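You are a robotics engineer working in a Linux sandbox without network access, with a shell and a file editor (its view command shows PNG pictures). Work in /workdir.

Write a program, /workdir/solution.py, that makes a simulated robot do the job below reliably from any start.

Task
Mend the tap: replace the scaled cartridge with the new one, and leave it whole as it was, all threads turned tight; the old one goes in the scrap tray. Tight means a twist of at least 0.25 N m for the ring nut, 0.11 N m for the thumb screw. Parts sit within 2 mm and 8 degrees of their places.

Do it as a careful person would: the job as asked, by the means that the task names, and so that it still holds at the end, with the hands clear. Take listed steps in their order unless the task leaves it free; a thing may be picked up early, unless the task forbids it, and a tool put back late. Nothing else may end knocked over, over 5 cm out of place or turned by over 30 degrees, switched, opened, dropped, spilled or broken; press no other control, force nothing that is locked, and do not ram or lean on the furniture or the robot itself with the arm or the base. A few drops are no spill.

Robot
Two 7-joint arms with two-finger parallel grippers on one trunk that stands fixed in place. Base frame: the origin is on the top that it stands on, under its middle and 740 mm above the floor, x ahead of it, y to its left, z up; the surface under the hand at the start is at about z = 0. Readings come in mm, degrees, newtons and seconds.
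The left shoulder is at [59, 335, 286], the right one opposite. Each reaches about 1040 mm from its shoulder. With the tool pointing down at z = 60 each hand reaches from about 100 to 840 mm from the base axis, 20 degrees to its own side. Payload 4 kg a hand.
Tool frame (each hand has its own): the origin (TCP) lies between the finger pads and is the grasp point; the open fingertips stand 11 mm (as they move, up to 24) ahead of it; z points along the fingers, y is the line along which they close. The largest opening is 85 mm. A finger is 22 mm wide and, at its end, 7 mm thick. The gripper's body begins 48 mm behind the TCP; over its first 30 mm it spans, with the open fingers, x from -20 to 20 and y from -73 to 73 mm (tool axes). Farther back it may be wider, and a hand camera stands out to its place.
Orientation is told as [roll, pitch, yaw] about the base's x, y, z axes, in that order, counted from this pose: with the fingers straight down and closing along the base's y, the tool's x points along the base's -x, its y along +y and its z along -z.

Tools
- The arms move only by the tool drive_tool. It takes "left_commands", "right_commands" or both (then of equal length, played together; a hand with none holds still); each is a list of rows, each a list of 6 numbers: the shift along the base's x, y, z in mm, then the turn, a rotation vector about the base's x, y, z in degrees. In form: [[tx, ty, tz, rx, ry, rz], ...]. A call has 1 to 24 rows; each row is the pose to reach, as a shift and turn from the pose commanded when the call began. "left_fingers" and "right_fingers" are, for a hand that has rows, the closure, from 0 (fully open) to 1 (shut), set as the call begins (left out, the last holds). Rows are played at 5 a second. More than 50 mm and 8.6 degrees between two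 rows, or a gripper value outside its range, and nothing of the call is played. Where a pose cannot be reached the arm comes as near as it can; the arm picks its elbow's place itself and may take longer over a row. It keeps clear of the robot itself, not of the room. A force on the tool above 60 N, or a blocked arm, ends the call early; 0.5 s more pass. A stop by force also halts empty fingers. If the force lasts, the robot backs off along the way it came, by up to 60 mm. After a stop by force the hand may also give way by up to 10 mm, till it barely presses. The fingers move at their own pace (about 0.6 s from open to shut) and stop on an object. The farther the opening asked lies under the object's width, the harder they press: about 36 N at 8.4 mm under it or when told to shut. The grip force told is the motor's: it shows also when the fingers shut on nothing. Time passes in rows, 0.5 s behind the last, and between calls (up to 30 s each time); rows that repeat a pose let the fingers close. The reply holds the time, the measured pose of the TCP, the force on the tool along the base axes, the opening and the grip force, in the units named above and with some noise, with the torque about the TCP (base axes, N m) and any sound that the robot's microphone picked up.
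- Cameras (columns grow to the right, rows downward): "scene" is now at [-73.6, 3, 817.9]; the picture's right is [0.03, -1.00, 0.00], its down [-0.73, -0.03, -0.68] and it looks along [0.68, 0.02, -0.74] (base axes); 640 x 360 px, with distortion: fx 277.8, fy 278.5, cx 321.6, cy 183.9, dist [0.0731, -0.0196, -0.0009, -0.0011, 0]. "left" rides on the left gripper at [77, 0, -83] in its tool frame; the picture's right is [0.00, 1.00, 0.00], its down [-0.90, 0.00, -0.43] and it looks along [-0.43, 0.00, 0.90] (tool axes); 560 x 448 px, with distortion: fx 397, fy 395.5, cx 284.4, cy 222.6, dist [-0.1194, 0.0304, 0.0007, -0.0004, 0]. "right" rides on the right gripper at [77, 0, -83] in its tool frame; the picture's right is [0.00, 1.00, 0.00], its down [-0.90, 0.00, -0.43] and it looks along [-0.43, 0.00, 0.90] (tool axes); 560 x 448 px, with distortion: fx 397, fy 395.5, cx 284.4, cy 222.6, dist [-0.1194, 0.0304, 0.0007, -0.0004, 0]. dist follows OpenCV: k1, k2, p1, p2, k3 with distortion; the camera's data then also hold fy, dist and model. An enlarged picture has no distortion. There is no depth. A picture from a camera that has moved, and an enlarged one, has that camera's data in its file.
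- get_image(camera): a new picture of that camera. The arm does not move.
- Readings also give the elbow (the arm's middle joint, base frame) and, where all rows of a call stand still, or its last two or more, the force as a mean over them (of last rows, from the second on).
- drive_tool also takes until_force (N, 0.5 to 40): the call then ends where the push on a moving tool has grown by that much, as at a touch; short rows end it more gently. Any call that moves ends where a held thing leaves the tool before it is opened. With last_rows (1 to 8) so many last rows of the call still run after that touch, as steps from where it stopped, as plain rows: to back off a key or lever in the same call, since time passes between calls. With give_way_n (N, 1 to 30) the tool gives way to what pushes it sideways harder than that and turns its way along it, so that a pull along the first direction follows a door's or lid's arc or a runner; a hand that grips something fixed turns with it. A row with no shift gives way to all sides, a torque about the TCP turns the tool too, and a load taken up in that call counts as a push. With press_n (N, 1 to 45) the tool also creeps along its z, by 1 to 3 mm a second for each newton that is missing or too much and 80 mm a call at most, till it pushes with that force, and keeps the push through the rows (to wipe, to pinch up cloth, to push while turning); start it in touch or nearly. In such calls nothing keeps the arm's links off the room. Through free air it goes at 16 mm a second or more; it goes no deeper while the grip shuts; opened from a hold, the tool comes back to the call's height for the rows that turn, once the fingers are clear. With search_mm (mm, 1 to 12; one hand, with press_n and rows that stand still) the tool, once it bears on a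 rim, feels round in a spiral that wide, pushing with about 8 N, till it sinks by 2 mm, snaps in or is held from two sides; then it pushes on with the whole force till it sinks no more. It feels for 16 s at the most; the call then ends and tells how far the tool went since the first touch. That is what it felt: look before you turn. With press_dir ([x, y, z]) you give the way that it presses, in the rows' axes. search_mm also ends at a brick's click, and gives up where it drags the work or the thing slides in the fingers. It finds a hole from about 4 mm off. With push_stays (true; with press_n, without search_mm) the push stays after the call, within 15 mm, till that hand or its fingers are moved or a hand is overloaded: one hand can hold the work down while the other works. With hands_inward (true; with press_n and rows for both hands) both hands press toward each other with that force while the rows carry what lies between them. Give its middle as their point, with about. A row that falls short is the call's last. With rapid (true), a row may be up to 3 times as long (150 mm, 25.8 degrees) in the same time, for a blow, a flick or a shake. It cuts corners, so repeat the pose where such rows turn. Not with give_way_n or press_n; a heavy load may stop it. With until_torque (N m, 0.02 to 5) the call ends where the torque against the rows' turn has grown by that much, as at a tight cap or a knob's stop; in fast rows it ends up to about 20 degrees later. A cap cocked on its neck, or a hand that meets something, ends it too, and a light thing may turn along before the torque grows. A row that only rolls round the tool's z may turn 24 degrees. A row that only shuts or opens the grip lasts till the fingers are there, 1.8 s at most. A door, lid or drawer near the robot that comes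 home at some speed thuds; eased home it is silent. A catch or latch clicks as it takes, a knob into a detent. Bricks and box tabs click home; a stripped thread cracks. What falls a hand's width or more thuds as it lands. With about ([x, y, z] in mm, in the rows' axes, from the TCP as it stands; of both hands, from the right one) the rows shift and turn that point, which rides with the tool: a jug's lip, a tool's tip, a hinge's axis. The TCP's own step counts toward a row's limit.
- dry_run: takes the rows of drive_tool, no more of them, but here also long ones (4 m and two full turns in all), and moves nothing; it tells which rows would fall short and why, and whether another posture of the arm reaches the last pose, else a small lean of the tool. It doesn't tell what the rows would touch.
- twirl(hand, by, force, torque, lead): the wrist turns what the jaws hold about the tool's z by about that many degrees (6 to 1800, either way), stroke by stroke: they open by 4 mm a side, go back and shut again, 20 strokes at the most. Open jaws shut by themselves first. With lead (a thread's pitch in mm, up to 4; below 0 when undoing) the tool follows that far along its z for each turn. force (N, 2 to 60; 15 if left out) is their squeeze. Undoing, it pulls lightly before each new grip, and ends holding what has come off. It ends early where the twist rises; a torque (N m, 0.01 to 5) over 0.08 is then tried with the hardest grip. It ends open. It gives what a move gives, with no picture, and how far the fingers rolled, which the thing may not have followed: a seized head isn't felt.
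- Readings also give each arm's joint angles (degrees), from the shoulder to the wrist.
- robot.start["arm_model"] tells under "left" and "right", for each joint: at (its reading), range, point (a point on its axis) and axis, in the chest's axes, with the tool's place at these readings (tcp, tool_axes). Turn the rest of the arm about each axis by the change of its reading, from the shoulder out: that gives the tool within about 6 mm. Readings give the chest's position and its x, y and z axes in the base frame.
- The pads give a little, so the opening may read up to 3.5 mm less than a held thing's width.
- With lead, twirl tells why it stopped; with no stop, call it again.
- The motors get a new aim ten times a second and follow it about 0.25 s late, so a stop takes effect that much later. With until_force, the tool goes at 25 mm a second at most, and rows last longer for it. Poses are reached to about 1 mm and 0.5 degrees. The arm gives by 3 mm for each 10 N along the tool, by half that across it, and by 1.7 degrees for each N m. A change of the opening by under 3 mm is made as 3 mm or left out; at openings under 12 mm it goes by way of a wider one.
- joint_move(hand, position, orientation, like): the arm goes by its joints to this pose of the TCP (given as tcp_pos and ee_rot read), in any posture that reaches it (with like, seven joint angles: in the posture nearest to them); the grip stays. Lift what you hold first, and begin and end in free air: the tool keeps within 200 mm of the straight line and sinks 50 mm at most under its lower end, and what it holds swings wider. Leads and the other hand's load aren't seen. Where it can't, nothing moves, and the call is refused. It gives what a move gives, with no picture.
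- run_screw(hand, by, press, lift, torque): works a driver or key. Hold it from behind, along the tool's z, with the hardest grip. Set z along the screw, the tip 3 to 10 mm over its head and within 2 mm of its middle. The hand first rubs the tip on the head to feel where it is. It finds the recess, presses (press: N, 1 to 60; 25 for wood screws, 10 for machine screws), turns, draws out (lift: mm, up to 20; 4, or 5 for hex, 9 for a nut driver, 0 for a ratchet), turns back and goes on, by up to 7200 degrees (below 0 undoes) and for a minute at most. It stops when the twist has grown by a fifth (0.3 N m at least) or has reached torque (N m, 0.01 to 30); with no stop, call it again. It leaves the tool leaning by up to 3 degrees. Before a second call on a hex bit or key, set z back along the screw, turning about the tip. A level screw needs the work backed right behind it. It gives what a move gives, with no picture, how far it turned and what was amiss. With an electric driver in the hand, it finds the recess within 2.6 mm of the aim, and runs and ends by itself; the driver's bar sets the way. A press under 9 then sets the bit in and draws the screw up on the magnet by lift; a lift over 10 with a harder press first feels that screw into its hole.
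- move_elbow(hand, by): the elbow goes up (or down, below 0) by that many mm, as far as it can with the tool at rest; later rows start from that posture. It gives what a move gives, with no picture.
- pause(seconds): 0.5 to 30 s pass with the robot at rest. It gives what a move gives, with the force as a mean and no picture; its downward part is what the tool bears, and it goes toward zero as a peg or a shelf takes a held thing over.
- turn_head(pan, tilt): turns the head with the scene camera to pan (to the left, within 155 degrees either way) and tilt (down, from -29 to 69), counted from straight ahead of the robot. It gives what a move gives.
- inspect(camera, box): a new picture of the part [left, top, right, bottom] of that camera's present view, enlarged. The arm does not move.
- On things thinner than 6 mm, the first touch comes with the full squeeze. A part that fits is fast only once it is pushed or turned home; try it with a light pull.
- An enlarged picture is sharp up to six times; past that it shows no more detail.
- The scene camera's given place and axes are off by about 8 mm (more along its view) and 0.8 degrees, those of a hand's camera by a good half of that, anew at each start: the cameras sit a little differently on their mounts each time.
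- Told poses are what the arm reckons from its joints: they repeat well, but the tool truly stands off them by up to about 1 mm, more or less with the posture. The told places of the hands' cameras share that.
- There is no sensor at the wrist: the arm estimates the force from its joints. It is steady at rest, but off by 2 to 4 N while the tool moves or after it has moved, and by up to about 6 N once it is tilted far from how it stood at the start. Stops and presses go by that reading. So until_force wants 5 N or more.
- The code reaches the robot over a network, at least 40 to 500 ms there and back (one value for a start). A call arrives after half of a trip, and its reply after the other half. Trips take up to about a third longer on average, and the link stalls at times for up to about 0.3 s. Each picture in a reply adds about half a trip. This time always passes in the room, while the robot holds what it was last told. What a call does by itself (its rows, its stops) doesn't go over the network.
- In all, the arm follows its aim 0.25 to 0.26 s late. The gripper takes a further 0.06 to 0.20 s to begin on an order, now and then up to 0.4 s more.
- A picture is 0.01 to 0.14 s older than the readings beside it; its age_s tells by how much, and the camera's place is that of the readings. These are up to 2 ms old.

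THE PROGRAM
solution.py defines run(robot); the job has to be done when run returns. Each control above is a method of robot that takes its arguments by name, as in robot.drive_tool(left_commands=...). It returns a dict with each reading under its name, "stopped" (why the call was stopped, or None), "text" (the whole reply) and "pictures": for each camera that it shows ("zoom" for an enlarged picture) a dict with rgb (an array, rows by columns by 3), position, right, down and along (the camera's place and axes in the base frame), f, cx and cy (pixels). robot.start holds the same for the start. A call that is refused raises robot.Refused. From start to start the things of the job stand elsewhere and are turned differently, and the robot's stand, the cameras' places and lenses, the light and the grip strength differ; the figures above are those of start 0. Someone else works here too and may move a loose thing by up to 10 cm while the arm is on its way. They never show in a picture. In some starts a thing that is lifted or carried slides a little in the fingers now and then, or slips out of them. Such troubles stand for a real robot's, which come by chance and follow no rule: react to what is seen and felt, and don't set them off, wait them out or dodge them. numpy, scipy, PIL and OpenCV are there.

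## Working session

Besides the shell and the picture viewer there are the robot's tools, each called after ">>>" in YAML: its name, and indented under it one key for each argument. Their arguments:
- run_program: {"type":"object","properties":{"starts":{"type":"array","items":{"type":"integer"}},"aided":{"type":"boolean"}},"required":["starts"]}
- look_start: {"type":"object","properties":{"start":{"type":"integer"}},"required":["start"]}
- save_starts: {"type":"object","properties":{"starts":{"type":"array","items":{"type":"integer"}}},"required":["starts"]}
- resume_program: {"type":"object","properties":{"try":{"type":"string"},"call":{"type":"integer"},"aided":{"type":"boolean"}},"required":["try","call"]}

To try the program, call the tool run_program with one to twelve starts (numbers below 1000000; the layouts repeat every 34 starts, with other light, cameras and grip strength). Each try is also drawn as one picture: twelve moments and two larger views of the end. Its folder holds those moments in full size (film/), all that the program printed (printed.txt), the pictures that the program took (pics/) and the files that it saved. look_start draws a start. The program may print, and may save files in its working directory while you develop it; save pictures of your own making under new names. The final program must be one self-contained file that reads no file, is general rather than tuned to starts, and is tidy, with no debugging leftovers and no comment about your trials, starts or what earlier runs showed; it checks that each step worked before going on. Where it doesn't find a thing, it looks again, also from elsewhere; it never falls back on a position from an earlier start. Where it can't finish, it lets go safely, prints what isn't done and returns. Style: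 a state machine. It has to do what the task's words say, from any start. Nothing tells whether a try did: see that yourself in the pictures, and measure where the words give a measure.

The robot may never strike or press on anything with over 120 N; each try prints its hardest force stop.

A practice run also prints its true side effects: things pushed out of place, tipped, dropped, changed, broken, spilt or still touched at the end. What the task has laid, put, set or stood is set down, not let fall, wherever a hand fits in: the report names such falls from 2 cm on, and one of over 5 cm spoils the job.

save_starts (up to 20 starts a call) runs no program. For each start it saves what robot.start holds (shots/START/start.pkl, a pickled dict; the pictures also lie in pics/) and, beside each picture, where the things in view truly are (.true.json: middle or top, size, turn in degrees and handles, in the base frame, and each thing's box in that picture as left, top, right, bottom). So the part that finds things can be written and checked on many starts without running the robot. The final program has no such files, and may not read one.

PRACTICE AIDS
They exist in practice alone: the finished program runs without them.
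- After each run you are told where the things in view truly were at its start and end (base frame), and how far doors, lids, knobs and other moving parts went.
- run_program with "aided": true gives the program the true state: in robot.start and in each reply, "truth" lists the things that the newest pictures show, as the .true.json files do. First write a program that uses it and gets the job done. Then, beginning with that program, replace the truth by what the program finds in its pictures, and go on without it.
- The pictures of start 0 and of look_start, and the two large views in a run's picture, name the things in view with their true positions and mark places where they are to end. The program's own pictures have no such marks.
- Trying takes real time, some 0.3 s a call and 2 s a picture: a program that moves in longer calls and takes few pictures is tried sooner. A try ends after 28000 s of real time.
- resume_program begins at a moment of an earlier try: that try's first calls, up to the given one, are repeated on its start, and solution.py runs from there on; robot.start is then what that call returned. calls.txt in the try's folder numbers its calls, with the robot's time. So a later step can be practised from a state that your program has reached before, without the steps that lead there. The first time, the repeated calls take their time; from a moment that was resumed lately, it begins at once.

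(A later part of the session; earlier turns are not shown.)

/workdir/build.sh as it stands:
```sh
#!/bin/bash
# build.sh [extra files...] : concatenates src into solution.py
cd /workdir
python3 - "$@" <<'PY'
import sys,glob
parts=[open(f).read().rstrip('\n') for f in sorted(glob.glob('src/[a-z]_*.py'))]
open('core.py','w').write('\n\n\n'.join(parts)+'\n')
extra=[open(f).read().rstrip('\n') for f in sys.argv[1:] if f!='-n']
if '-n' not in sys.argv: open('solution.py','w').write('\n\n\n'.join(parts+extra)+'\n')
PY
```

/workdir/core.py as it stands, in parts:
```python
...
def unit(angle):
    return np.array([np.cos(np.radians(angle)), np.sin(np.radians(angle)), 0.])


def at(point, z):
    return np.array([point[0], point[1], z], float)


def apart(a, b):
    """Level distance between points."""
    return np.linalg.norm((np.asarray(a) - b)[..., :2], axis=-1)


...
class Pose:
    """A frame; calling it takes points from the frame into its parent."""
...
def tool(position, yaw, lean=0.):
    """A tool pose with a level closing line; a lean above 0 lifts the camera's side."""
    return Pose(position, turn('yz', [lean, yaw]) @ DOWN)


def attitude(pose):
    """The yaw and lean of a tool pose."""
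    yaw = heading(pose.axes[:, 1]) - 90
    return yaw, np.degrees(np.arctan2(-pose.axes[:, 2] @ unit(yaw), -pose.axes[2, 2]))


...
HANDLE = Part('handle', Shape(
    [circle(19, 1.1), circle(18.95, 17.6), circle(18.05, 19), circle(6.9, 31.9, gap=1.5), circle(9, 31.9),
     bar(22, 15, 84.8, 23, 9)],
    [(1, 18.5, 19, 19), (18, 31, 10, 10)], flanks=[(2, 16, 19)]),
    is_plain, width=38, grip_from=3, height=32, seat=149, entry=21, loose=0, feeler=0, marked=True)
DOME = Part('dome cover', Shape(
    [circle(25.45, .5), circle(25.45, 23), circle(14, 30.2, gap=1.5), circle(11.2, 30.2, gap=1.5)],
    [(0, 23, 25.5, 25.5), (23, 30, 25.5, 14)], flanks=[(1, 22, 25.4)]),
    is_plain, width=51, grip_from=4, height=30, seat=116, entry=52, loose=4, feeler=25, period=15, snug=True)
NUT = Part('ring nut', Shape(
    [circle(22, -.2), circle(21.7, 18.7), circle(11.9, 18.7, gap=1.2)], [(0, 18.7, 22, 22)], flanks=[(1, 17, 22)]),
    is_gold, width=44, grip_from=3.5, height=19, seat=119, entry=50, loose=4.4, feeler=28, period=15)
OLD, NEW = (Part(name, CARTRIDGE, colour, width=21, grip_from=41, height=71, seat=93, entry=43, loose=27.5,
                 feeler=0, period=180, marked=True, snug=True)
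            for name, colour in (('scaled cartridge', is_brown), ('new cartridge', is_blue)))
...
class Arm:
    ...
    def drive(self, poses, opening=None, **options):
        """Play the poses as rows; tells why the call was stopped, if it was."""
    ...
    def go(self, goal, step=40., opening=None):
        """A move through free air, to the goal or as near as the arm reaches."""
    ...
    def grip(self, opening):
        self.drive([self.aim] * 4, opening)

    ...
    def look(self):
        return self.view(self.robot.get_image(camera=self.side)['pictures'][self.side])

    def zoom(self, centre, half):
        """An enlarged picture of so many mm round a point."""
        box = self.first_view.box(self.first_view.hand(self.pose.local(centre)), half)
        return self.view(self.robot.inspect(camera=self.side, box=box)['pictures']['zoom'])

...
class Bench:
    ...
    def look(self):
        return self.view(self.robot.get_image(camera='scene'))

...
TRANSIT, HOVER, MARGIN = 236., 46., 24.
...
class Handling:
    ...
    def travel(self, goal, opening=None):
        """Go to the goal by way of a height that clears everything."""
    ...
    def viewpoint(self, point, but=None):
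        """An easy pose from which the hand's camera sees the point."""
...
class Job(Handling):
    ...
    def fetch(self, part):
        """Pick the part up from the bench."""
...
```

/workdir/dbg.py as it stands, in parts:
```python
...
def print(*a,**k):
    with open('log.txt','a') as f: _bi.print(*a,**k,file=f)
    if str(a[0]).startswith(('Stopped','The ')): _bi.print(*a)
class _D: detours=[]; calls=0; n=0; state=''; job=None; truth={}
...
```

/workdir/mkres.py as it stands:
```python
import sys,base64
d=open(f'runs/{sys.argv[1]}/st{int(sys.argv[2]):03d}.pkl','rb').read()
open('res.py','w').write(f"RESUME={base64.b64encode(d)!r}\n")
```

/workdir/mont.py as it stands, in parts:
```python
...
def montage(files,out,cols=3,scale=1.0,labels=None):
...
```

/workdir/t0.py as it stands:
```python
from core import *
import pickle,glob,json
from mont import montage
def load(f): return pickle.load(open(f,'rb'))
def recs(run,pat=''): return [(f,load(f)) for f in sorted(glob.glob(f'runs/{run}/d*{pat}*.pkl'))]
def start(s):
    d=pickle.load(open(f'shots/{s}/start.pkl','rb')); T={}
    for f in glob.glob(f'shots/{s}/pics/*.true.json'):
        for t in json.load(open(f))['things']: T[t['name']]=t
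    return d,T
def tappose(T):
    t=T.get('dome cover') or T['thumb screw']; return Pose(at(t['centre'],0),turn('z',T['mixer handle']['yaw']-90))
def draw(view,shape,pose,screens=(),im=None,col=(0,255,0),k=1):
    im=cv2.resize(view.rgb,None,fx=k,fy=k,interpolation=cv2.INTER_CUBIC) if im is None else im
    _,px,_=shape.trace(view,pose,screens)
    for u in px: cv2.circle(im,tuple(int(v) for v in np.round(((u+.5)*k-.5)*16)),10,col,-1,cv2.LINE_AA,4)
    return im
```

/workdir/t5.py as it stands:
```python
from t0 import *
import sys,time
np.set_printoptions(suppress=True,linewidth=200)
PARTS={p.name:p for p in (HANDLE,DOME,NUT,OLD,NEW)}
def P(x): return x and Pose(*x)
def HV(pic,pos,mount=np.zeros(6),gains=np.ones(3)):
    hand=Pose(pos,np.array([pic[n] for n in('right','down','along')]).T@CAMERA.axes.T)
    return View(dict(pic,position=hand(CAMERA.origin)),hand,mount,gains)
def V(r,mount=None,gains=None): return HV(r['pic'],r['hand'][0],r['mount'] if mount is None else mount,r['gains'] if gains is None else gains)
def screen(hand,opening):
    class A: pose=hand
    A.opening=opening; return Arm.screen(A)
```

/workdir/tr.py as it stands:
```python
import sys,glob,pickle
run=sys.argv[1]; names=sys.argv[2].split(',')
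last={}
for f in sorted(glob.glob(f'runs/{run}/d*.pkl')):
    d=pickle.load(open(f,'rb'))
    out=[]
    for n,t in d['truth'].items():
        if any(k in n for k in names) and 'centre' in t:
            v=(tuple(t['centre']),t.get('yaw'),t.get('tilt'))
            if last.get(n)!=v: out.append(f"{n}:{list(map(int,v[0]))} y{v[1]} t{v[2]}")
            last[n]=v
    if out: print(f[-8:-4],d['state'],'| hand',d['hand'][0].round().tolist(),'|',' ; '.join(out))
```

View /workdir/o.png

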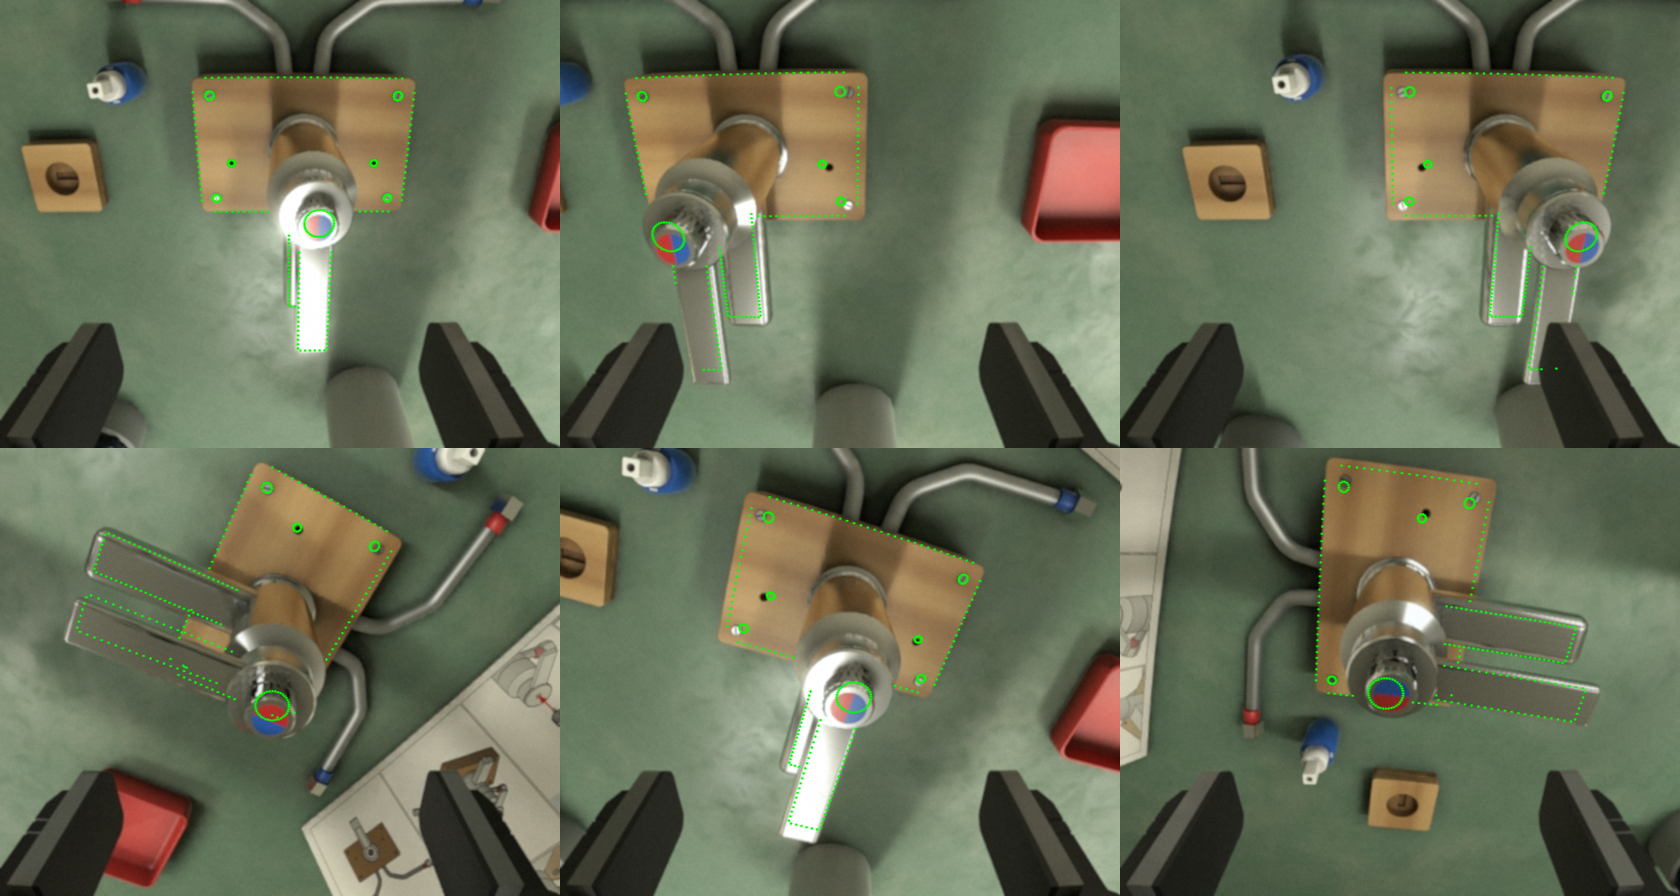

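```bash
cd /workdir; cp -r src src_025; grep "^==" runs/025_start4/log.txt | cut -c1-60 | tr '\n' ';'; cat > exp.py <<'EOF'
def EXPERIMENT(j):
    import os
    rng=np.random.default_rng(int.from_bytes(os.urandom(4),'little')); arm=j.arm
    for part in (NEW,NUT,DOME,HANDLE):
        for _ in range(3):
            if not j.fetch(part): break
        p=arm.aim.origin; w=j.bench.tap.origin
        goal=at(p+(w-p)*rng.uniform(0,.45),TRANSIT-(0 if part is NEW else 30))
        arm.go(Pose(at(p,goal[2]),arm.aim.axes))
        mid=Pose(goal,arm.aim.axes)
        j.part=j.held=None; arm.holding=False
        arm.drive([Pose(at(p,goal[2])+(goal-at(p,goal[2]))*k/4,arm.aim.axes) for k in (1,2,3,4,4,4)],85)
        j.robot.pause(seconds=4)
    arm.go(tool([480,-100,420],-150)); _D.state='high'; arm.look(); T=dict(_D.truth); j.bench.look(); T.update(_D.truth)
    for n in ('new cartridge','ring nut','dome cover','mixer handle','thumb screw'):
        if n in T:
            c=np.array(T[n]['centre'],float); print(n,T[n]['centre'],T[n]['yaw'],T[n]['tilt'])
            if c[2]<0 or apart(c,arm.shoulder)>850: continue
            _D.state=n; j.travel(j.viewpoint(c)); arm.zoom(c,62 if 'handle' in n else 45)
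EOF
python3 mkres.py 025_start4 $(grep -m1 "== fetch the new" runs/025_start4/log.txt | grep -o " c[0-9]*" | tail -1 | tr -dc 0-9); ./build.sh dbg.py res.py exp.py
```

```text
== survey c0 ;== calibrate c1 t0 j[9.0, 4.0, -25.0, 86.0, 2.0, 90.0, 146.0;== unscrew the thumb screw c28 t38 j[31.0, 53.0, -9.0, 40.0,;== take off the handle c58 t139 j[18.0, 61.0, -54.0, 43.0, 4;== park the handle c66 t153 j[30.0, 54.0, -12.0, 42.0, 10.0,;== take off the dome cover c76 t167 j[19.0, 43.0, -9.0, 92.0;== park the dome cover c84 t184 j[36.0, 34.0, 2.0, 85.0, 1.0;== unscrew the ring nut c94 t199 j[6.0, 42.0, -8.0, 99.0, -1;== take off the ring nut c120 t276 j[19.0, 62.0, -47.0, 48.0;== park the ring nut c128 t292 j[33.0, 53.0, -1.0, 43.0, 1.0;== take off the scaled cartridge c138 t306 j[28.0, 34.0, -3.;== scrap the scaled cartridge c147 t325 j[24.0, 31.0, -10.0,;== fetch the new cartridge c159 t344 j[20.0, 65.0, -2.0, 34.;== put on the new cartridge c172 t363 j[39.0, 46.0, -13.0, 7;== push home the new cartridge c181 t380 j[35.0, 55.0, 5.0, ;== fetch the ring nut c187 t390 j[35.0, 53.0, 5.0, 43.0, -4.;== fetch the ring nut c195 t399 j[27.0, 34.0, -4.0, 111.0, 4;== put on the ring nut c210 t417 j[20.0, 28.0, -2.0, 122.0, ;== tighten the ring nut c218 t433 j[32.0, 55.0, -4.0, 48.0, ;== fetch the dome cover c256 t552 j[22.0, 58.0, -34.0, 46.0,;== put on the dome cover c270 t572 j[16.0, 53.0, 0.0, 68.0, ;== push home the dome cover c278 t588 j[32.0, 54.0, -3.0, 50;== fetch the handle c288 t602 j[30.0, 54.0, -12.0, 40.0, 10.;== put on the handle c301 t621 j[14.0, 43.0, -13.0, 92.0, 13;== tighten the thumb screw c308 t634 j[29.0, 54.0, -14.0, 46;== check c352 t774 j[25.0, 55.0, -28.0, 40.0, 23.0, 88.0, 32;
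```

>>> resume_program:
  try: "025_start4"
  call: 159
  aided: true

```text
start 4: the program ran to its end; ended at 485 s after 96 calls; force stops 0; side effects: none; picture: runs/029_start4/film.png
truly, at the start (base frame, mm): new cartridge middle [454.0, 76.0, 36.0], turned 93.0 degrees; mixer handle middle [600.0, -3.0, 162.0], turned 0.0 degrees; dome cover middle [600.0, 30.0, 131.0], turned 0.0 degrees; thumb screw middle [600.0, 30.0, 169.0], turned 0.0 degrees; scrap top [890.0, 0.0, 4.0], turned 0.0 degrees; cartridge holder middle [385.0, 0.0, 9.0], turned 0.0 degrees
truly, at the end (base frame, mm): new cartridge middle [368.0, 170.0, 15.0], turned -62.0 degrees; mixer handle middle [528.0, -88.0, 9.0], turned 41.0 degrees; ring nut middle [474.0, -252.0, 10.0], turned 90.0 degrees; dome cover middle [868.0, -275.0, 25.0], turned -162.0 degrees; thumb screw middle [587.0, -61.0, 12.0], turned 1.0 degrees; scaled cartridge middle [887.0, -6.0, 39.0], turned -14.0 degrees; scrap top [890.0, 0.0, 4.0], turned 0.0 degrees; cartridge holder middle [385.0, 0.0, 9.0], turned 0.0 degrees; tap leaflet middle [664.0, 290.0, 133.0], turned 1.0 degrees; scrap tray middle [890.0, 0.0, 15.0], turned 0.0 degrees
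detours: []
```

```bash
cd /workdir; cat > u2.py <<'EOF'
from t5 import *
ims=[];L=[]
for run in sys.argv[1:]:
  for f,r in recs(run):
    if r['state'] in('new cartridge','ring nut','dome cover','mixer handle','thumb screw') or r['state']=='high' and r['cam']!='scene':
        ims.append(r['pic']['rgb']); t=r['truth'].get(r['state'],{}); L.append(f"{f[-8:]} {r['state']} {t.get('centre')} y{t.get('yaw')} t{t.get('tilt')}")
montage(ims,'o.png',3,.8,L)
EOF
R=$(ls runs | tail -1); echo $R; grep -E "^(new|ring|dome|mixer|thumb)" runs/$R/log.txt; python3 u2.py $R
```

```text
029_start4
new cartridge [368.0, 170.0, 15.0] -62.0 90
ring nut [474.0, -252.0, 10.0] 90.0 0
dome cover [868.0, -275.0, 25.0] -162.0 90
mixer handle [528.0, -88.0, 9.0] 41.0 176
thumb screw [587.0, -61.0, 12.0] 1.0 180
```

View /workdir/o.png

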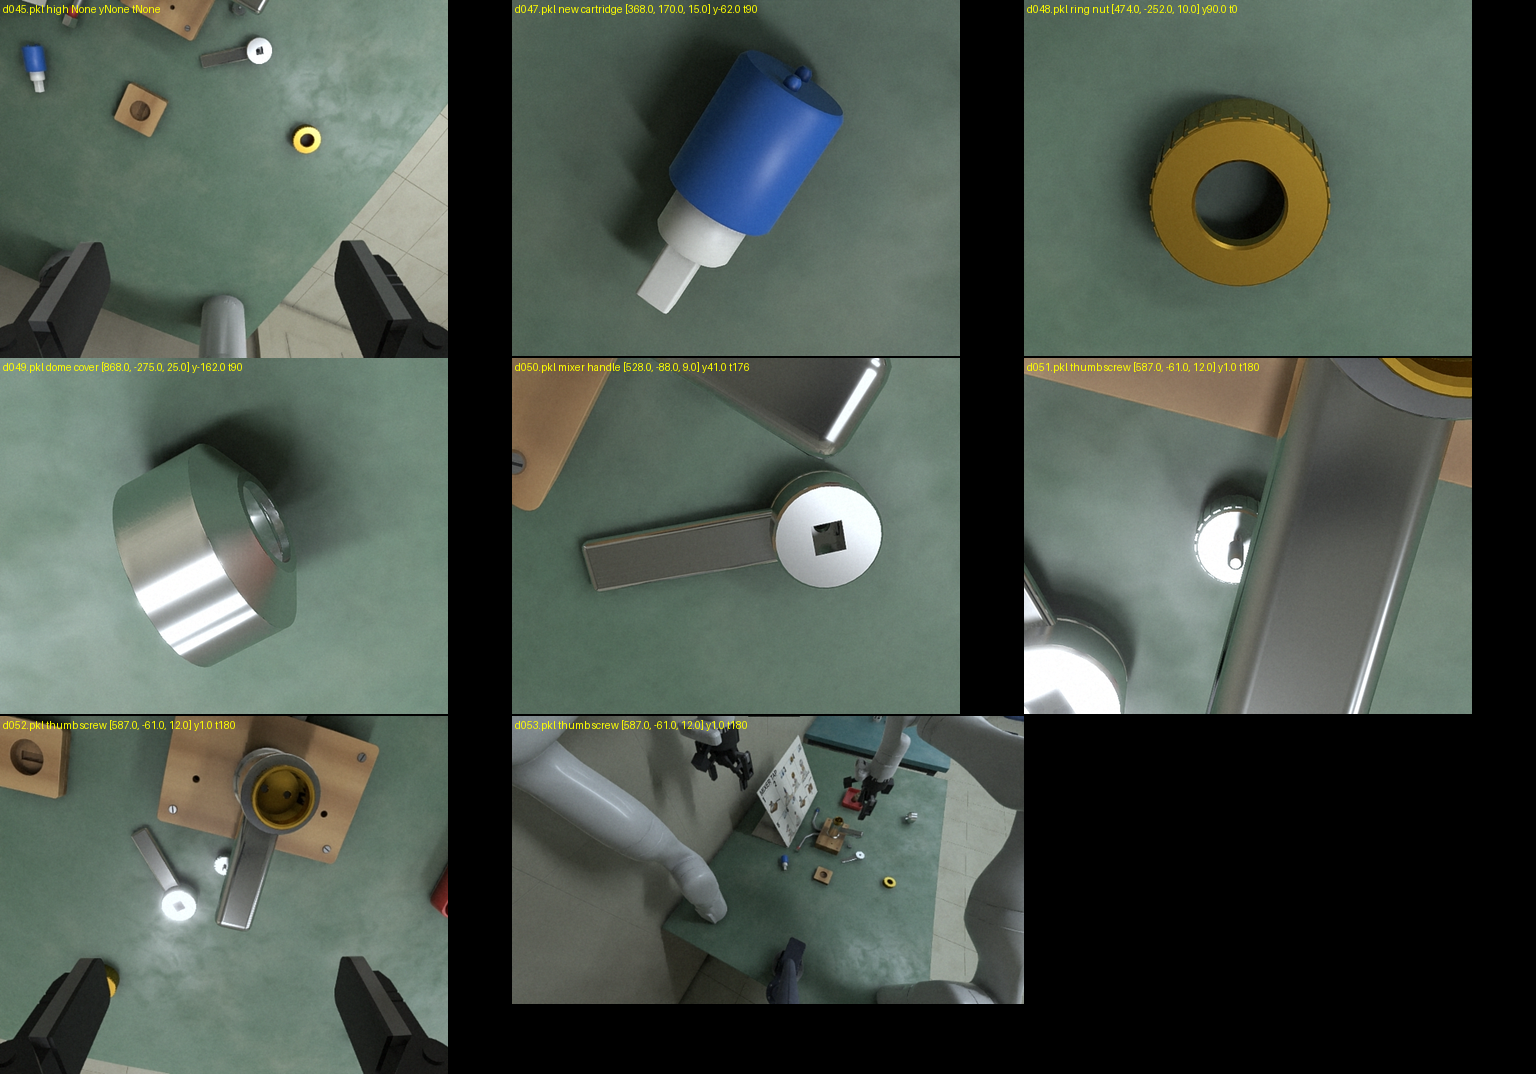

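```bash
cd /workdir; cat > exp.py <<'EOF'
def EXPERIMENT(j):
    import os
    rng=np.random.default_rng(int.from_bytes(os.urandom(4),'little')); arm=j.arm
    for part,z,spot in ((NUT,150,(430,-200)),(DOME,150,(560,-250)),(HANDLE,170,(430,-60))):
        for _ in range(3):
            if not j.fetch(part): break
        y=attitude(arm.aim)[0]
        j.travel(tool([*spot,z],-160,0))
        j.arm.go(tool([*spot,z],-160,rng.uniform(65,85)))
        j.part=j.held=None; arm.holding=False
        arm.grip(85); j.robot.pause(seconds=4)
    j.travel(tool([480,-150,400],-150)); _D.state='high'; arm.look(); T=dict(_D.truth); j.bench.look(); T.update(_D.truth)
    for n in ('ring nut','dome cover','mixer handle','thumb screw'):
        if n in T:
            c=np.array(T[n]['centre'],float); print(n,T[n]['centre'],T[n]['yaw'],T[n]['tilt'])
            if c[2]<0 or apart(c,arm.shoulder)>850: continue
            _D.state=n; vp=j.viewpoint(c); j.travel(vp); arm.look(); arm.zoom(c,62 if 'handle' in n else 45)
            y=attitude(vp)[0]+70; arm.go(tool(at(c-10*unit(y),120),y)); arm.zoom(c,62 if 'handle' in n else 35)
EOF
./build.sh dbg.py res.py exp.py
cat > u2.py <<'EOF'
from t5 import *
ims=[];L=[]
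for run in sys.argv[1:]:
  for f,r in recs(run):
    if r['state'] in('new cartridge','ring nut','dome cover','mixer handle','thumb screw') and r['kind']=='inspect':
        ims.append(r['pic']['rgb']); t=r['truth'].get(r['state'],{}); L.append(f"{f[-8:]} {r['state']} {t.get('centre')} y{t.get('yaw')} t{t.get('tilt')}")
montage(ims,'o.png',4,.7,L)
EOF
```

```text
(no output)
```

>>> resume_program:
  try: "025_start4"
  call: 159
  aided: true

```text
start 4: the program crashed; ended at 599 s after 166 calls; force stops 0; side effects: none; picture: runs/030_start4/film.png
truly, at the start (base frame, mm): new cartridge middle [454.0, 76.0, 36.0], turned 93.0 degrees; mixer handle middle [600.0, -3.0, 162.0], turned 0.0 degrees; dome cover middle [600.0, 30.0, 131.0], turned 0.0 degrees; thumb screw middle [600.0, 30.0, 169.0], turned 0.0 degrees; scrap top [890.0, 0.0, 4.0], turned 0.0 degrees; cartridge holder middle [385.0, 0.0, 9.0], turned 0.0 degrees
truly, at the end (base frame, mm): new cartridge middle [454.0, 76.0, 36.0], turned 93.0 degrees; mixer handle middle [537.0, -164.0, 8.0], turned 9.0 degrees; ring nut middle [512.0, -181.0, 17.0], turned 62.0 degrees; dome cover middle [514.0, -260.0, 15.0], turned -64.0 degrees; thumb screw middle [531.0, -135.0, 24.0], turned 93.0 degrees; scaled cartridge middle [887.0, -6.0, 39.0], turned -14.0 degrees; scrap top [890.0, 0.0, 4.0], turned 0.0 degrees
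Traceback (most recent call last):
  File "solution.py", line 1498, in run
    EXPERIMENT(j) if EXPERIMENT else j.run()
    ~~~~~~~~~~^^^
  File "solution.py", line 1513, in EXPERIMENT
    if not j.fetch(part): break
           ~~~~~~~^^^^^^
  File "solution.py", line 1294, in fetch
    pose = self.find(part)
  File "solution.py", line 984, in find
    raise Stuck(f'the {part.name} is nowhere to be seen')
<run_path>.Stuck: the handle is nowhere to be seen
```

```bash
cd /workdir; R=$(ls runs | tail -1); echo $R; grep -E "^(new|ring|dome|mixer|thumb)" runs/$R/log.txt; python3 u2.py $R
```

```text
030_start4Traceback (most recent call last):
  File "/workdir/u2.py", line 7, in <module>
    montage(ims,'o.png',4,.7,L)
    ~~~~~~~^^^^^^^^^^^^^^^^^^^^
  File "/workdir/mont.py", line 6, in montage
    w=max(i.width for i in ims);h=max(i.height for i in ims)
ValueError: max() iterable argument is empty
```

View /workdir/o.png

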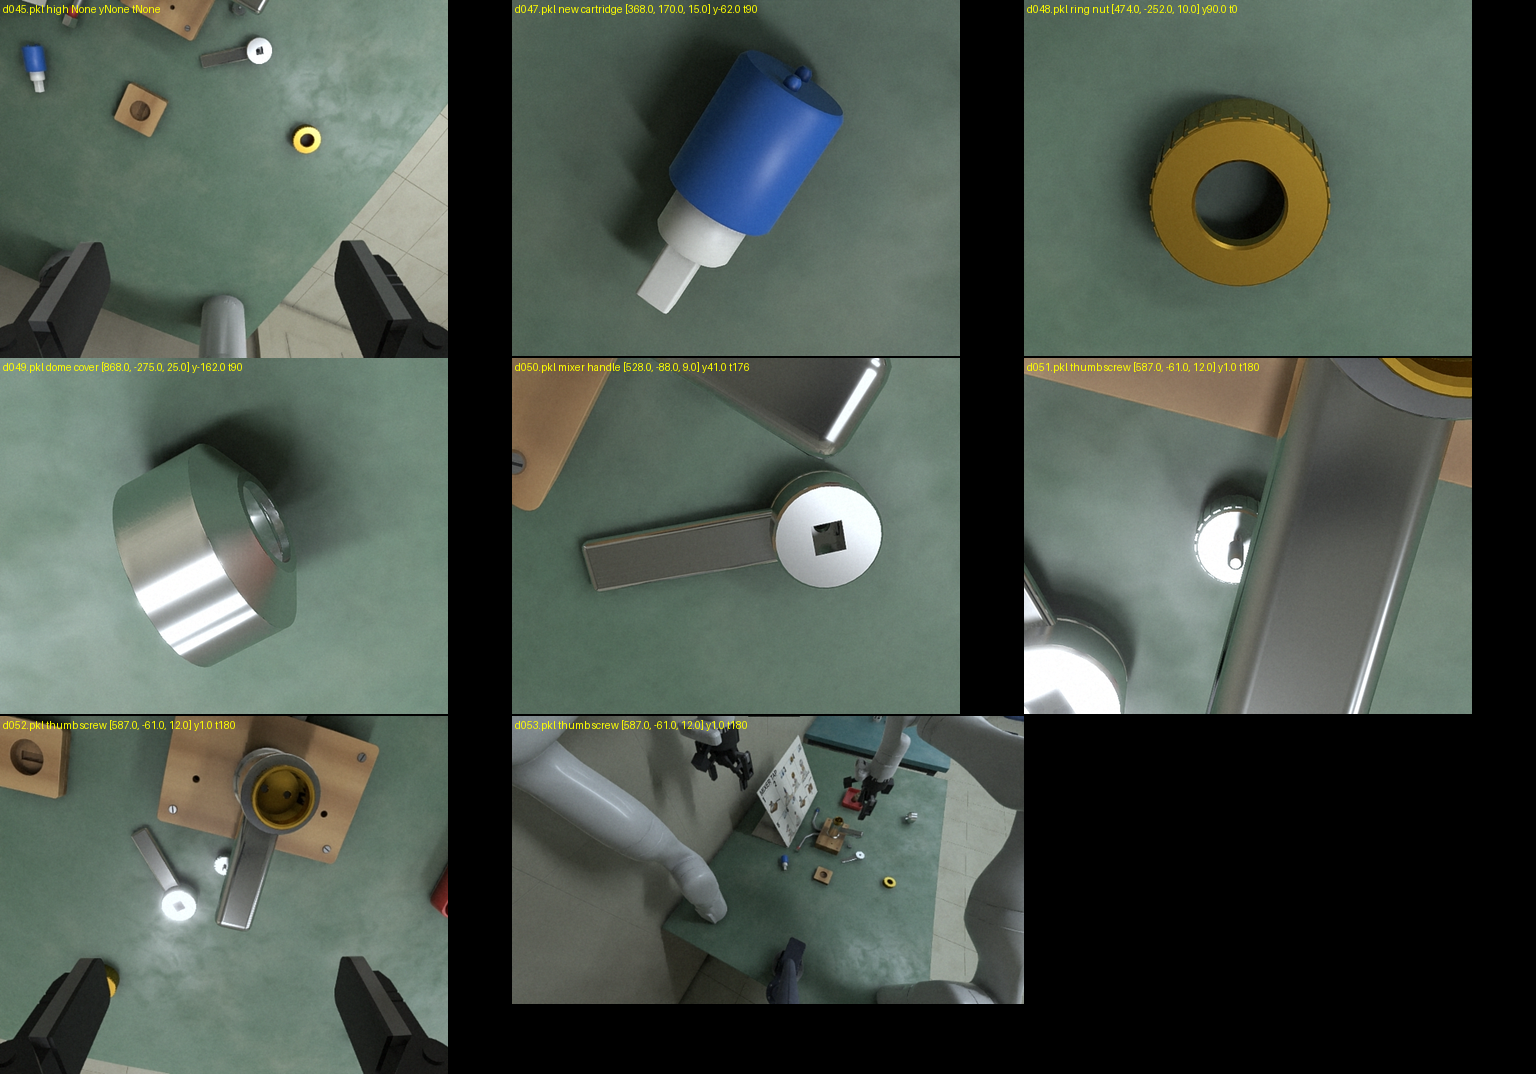

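```bash
cd /workdir; python3 tr.py 030_start4 nut,dome,handle,screw | cut -c1-250; python3 - <<'EOF'
from t5 import *
R=recs('030_start4')
ims=[(f,r) for f,r in R if r['state']=='' or True]
sel=[(f,r) for f,r in R][-26:][:8]
montage([r['pic']['rgb'] for f,r in sel],'o.png',4,.7,[f[-8:] for f,r in sel])
EOF
```

```text
d026  | hand [450.0, -103.0, 236.0] | mixer handle:[525, -168, 13] y-1.0 t0 ; ring nut:[420, -120, 10] y163.0 t0 ; dome cover:[645, -165, 15] y-1.0 t0 ; thumb screw:[526, -134, 20] y78.0 t0
d030  | hand [678.0, -157.0, 236.0] | mixer handle:[537, -164, 8] y9.0 t16 ; ring nut:[512, -181, 17] y62.0 t159 ; thumb screw:[531, -135, 24] y93.0 t16
d032  | hand [645.0, -166.0, 70.0] | dome cover:[612, -244, 15] y2.0 t0
d037  | hand [555.0, -117.0, 237.0] | dome cover:[514, -260, 15] y-64.0 t180
```

View /workdir/o.png

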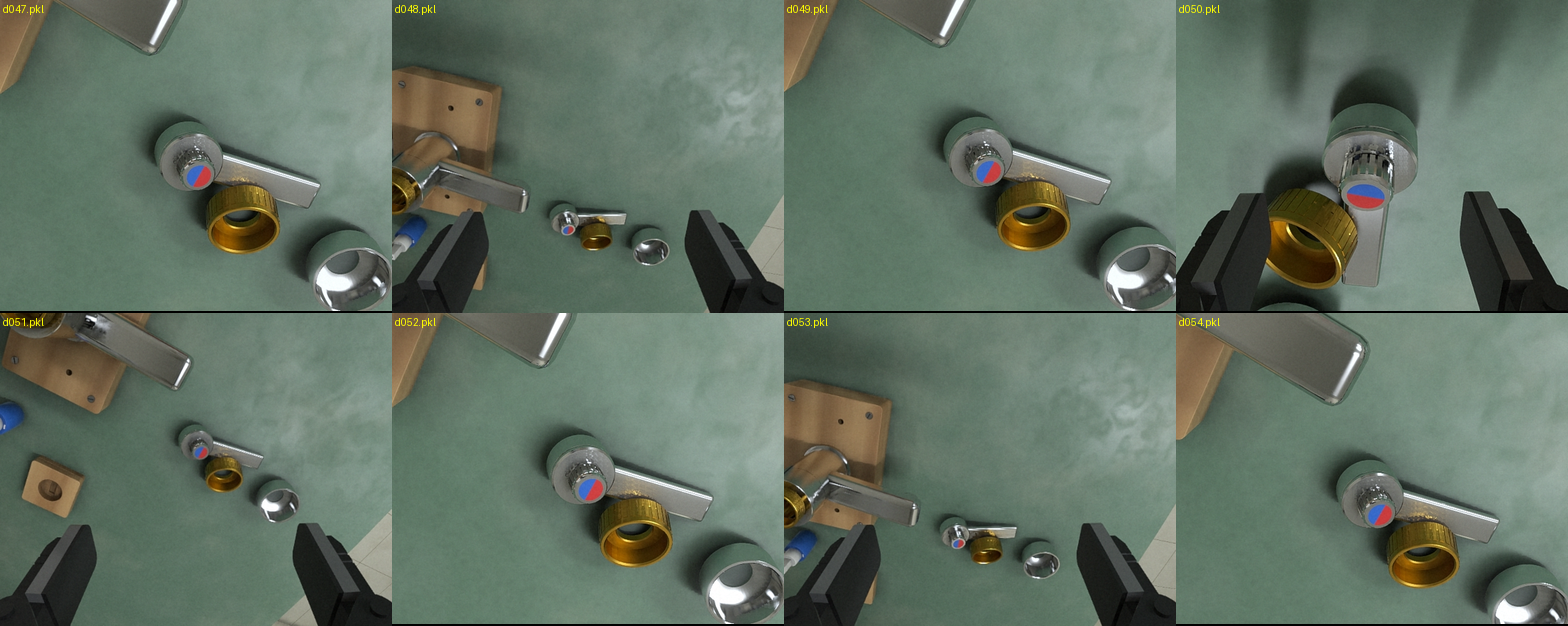

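```bash
cd /workdir; cat c6.py | head -60; cat c9.py; cat ed.py; cat t3.py | head -30
```

```text
from t5 import *
def ring(r,z,n): 
    a=np.linspace(0,2*np.pi,n,endpoint=False); return np.stack([r*np.cos(a),r*np.sin(a),z+0*a,-np.sin(a),np.cos(a),0*a],1)
def seg(a,b,n):
    a=np.array(a,float);w=np.array(b,float)-a; return np.hstack([a+w*(np.arange(n)[:,None]+.5)/n,np.tile(w/np.linalg.norm(w),(n,1))])
def flank(v,pose,z0,z1,r,n,r1=None):
    eye=pose.local(v.position); side=np.degrees(np.arccos(min(1,r/apart(eye,0))))
    return np.vstack([seg(at(r*unit(heading(eye)+s*side),z0),at((r1 or r)*unit(heading(eye)+s*side),z1),n) for s in(-1,1)])
def bundle(items,build,g0,solid,names,reaches=(1.5,1,.7,.5,.5),prior=1.):
    """items: [view,pose,screens,slack,frame,about]"""
    g=np.array(g0,float); n=len(g); X=[np.zeros(np.count_nonzero(it[3])) for it in items]
    def pose(i,x): it=items[i]; return it[1].nudged(np.diag(it[3])[:,np.nonzero(it[3])[0]]@x,it[4],it[5]) if len(x) else it[1]
    cut=np.cumsum([n]+[len(x) for x in X]); x=np.r_[g,np.zeros(cut[-1]-n)]
    for reach in reaches:
        Ms=[]
        for i,it in enumerate(items):
            p=pose(i,x[cut[i]:cut[i+1]]); F=build(x[:n],it[0],p); E=np.vstack(F); lab=np.concatenate([[k]*len(f) for k,f in enumerate(F)])
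            S=Shape([E],*solid(x[:n])); m=pair_up(it[0],S,p,reach,it[2]); idx=np.array([np.argmin(np.linalg.norm(E[:,:3]-q,axis=1)) for q in m[0]],int); Ms.append((idx,m,lab))
        def res(x):
            out=[(x[:n]-g0)/prior*.3,x[n:]]
            for i,it in enumerate(items):
                p=pose(i,x[cut[i]:cut[i+1]]); idx,m,_=Ms[i]; out.append(misses(it[0],p,(np.vstack(build(x[:n],it[0],p))[idx,:3],*m[1:]),reach/2))
            return np.hstack(out)
        x=least_squares(res,x,max_nfev=8).x
    print({k:float(round(v,2)) for k,v in zip(names.split(),x[:n])})
    L=np.concatenate([lab[idx] for idx,m,lab in Ms]); C=np.concatenate([m[3] for idx,m,lab in Ms]); print('clear',[(k,int((L==k).sum()),float(round(C[L==k].mean(),2))) for k in range(L.max()+1) if (L==k).any()])
    return x[:n],[pose(i,x[cut[i]:cut[i+1]]) for i in range(len(items))]
def square(h,z,n=8): return np.vstack([seg((.5-h,s*h,z),(h-.5,s*h,z),n) for s in(-1,1)]+[seg((s*h,.5-h,z),(s*h,h-.5,z),n) for s in(-1,1)])
if __name__=='__main__':
  M=load('my/mounts.pkl'); items=[]
  for run in ('023_start0','023_start2','023_start26'):
    R={int(f[-7:-4]):r for f,r in recs(run)}; m=M[run][0]
    t=R[25]['truth']['new cartridge']; pose=Pose(at(t['centre'],0),turn('z',t['yaw']))
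    for k in (24,25,26):
        r=R[k]; v=V(r,m); sc=[screen(v.hand,r['width'])]
        p,sh=refine(v,STEM,search(v,STEM,[pose],2,.25)[0],[2,2,0,0,0,3],sc); items.append([v,p,sc,np.array([1,1,0,0,0,2.]),np.eye(3),np.zeros(3)])
  def build(g,v,p): return [ring(g[0],g[1],48),ring(g[2],g[3],48),ring(g[4],g[5],36),ring(g[6],g[7],36),square(g[8],g[9]),ring(g[10],g[9],16),flank(v,p,6,38,g[11],12),flank(v,p,41,52,g[12],5)]
  solid=lambda g:([(5,39.5,15,15),(39.5,53,10.5,10.5)],[(-5,5,-5,5,52,g[9])])
  g,ps=bundle(items,build,[15,4.8,14.4,39.8,10.5,39.5,9.8,53.4,5,71,2.6,15,10.5],solid,'rb zb rs zs rc zc rt zt h zh rh R Rc')
  for it,p in zip(items,ps): print((p.origin-it[1].origin).round(2),round(wrap(p.yaw-it[1].yaw),1))
  montage([draw(it[0],Shape(build(g,it[0],p),*solid(g)),p,it[2],k=2)[150:850,380:850] for it,p in list(zip(items,ps))[2::3]],'my/m.png',3,1)
from t5 import *
M=load('my/mounts.pkl'); rng=np.random.default_rng(0)
def rel(v,p,e,part): 
    pv=(part.grip_from+6)*UP; return np.r_[v.hand.axes.T@(p(pv)-e(pv)),Rotation.from_matrix(v.hand.axes.T@p.axes@e.axes.T@v.hand.axes).as_rotvec(degrees=True)].round(1)
for run in ('023_start0','023_start2','023_start26'):
    R={int(f[-7:-4]):r for f,r in recs(run)}; m=M[run][0]
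    for k,r in R.items():
        if not r['part'] or r['kind']!='inspect': continue
        part=PARTS[r['part']]; v=V(r,m); sc=[screen(v.hand,r['width'])]; e=v.hand@P(r['held'])
        if r['state'].startswith('put'):
            q=R[k-1]; w=V(q,m); s2=[screen(w.hand,q['width'])]; g=Pose(at((w.hand@P(r['held'])).origin,0),turn('z',(w.hand@P(r['held'])).yaw))
            g,_=locate(w,part,g,4,s2); g,sh=refine(w,part.shape,g,[2,2,0,0,0,3*part.marked],s2); h=w.hand.inverse()@g; h=h.shifted([0,-h(part.grip_from*UP)[1],0]); e=v.hand@h
        t=time.time(); p,sh=fit_held(v,part,e,sc); t=time.time()-t; T=r['truth'].get({'handle':'mixer handle'}.get(part.name,part.name))
        print(run[4:],k,r['state'][:22],rel(v,p,e,part),round(sh,2),'tilt',round(p.tilt,1),T['tilt'],f'{t:.1f}s')
        if len(sys.argv)>1:
          for _ in range(3):
            d=rng.uniform(-1,1,6)*[6,0,6,0,12,0]; p2,s2=fit_held(v,part,p.nudged(d,v.hand.axes,(part.grip_from+6)*UP),sc); x=rel(v,p2,p,part)
            if np.abs(x).max()>.7: print('        ',d.round(0),x,round(s2,2))
def sub(f,a,b):
    f='src/'+f; s=open(f).read(); assert s.count(a)==1,(f,a,s.count(a)); open(f,'w').write(s.replace(a,b))
from t0 import *
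import time,sys
ims=[];L=[]
for s in range(34):
    d,T=start(s); b=Bench(None); v=b.view(d); tap=tappose(T); t=time.time()
    w=b.find_tap(v); m=b.find_tray(v); b.survey(v); lf=b.tap.inverse()@b.leaflet
    tr=T.get('scrap'); c=T.get('new cartridge'); l=T.get('tap leaflet',dict(centre=[0,0,0],yaw=0))
    print(s,np.round(v.gains,2),np.round(w,2),np.round(b.tap.origin-tap.origin)[:2],round(wrap(b.tap.yaw-tap.yaw)),'tray',round(m,2),tr and b.tray and (np.round(b.tray.origin-tr['top'])[:2],round(wrap(b.tray.yaw-tr['yaw'],180))),'leaf',np.round(lf.origin[0]),round(lf.yaw),np.round(tap.local(np.array(l['centre'])))[:2],round(wrap(l['yaw']-tap.yaw-90,180)),'new',c and np.round(tap.local(np.array(c['centre']))),round(time.time()-t,1))
    if s in (0,2,3,5,12,15,20,30):
        im=v.colours(b.cells).clip(0,255).astype(np.uint8); im2=im.copy(); im2[b.bare]=(0,255,0); ims+= [im[::-1,::-1].copy(),im2[::-1,::-1].copy()]; L+=[str(s)]*2
montage(ims,'my/m.png',4,1,labels=L)
```

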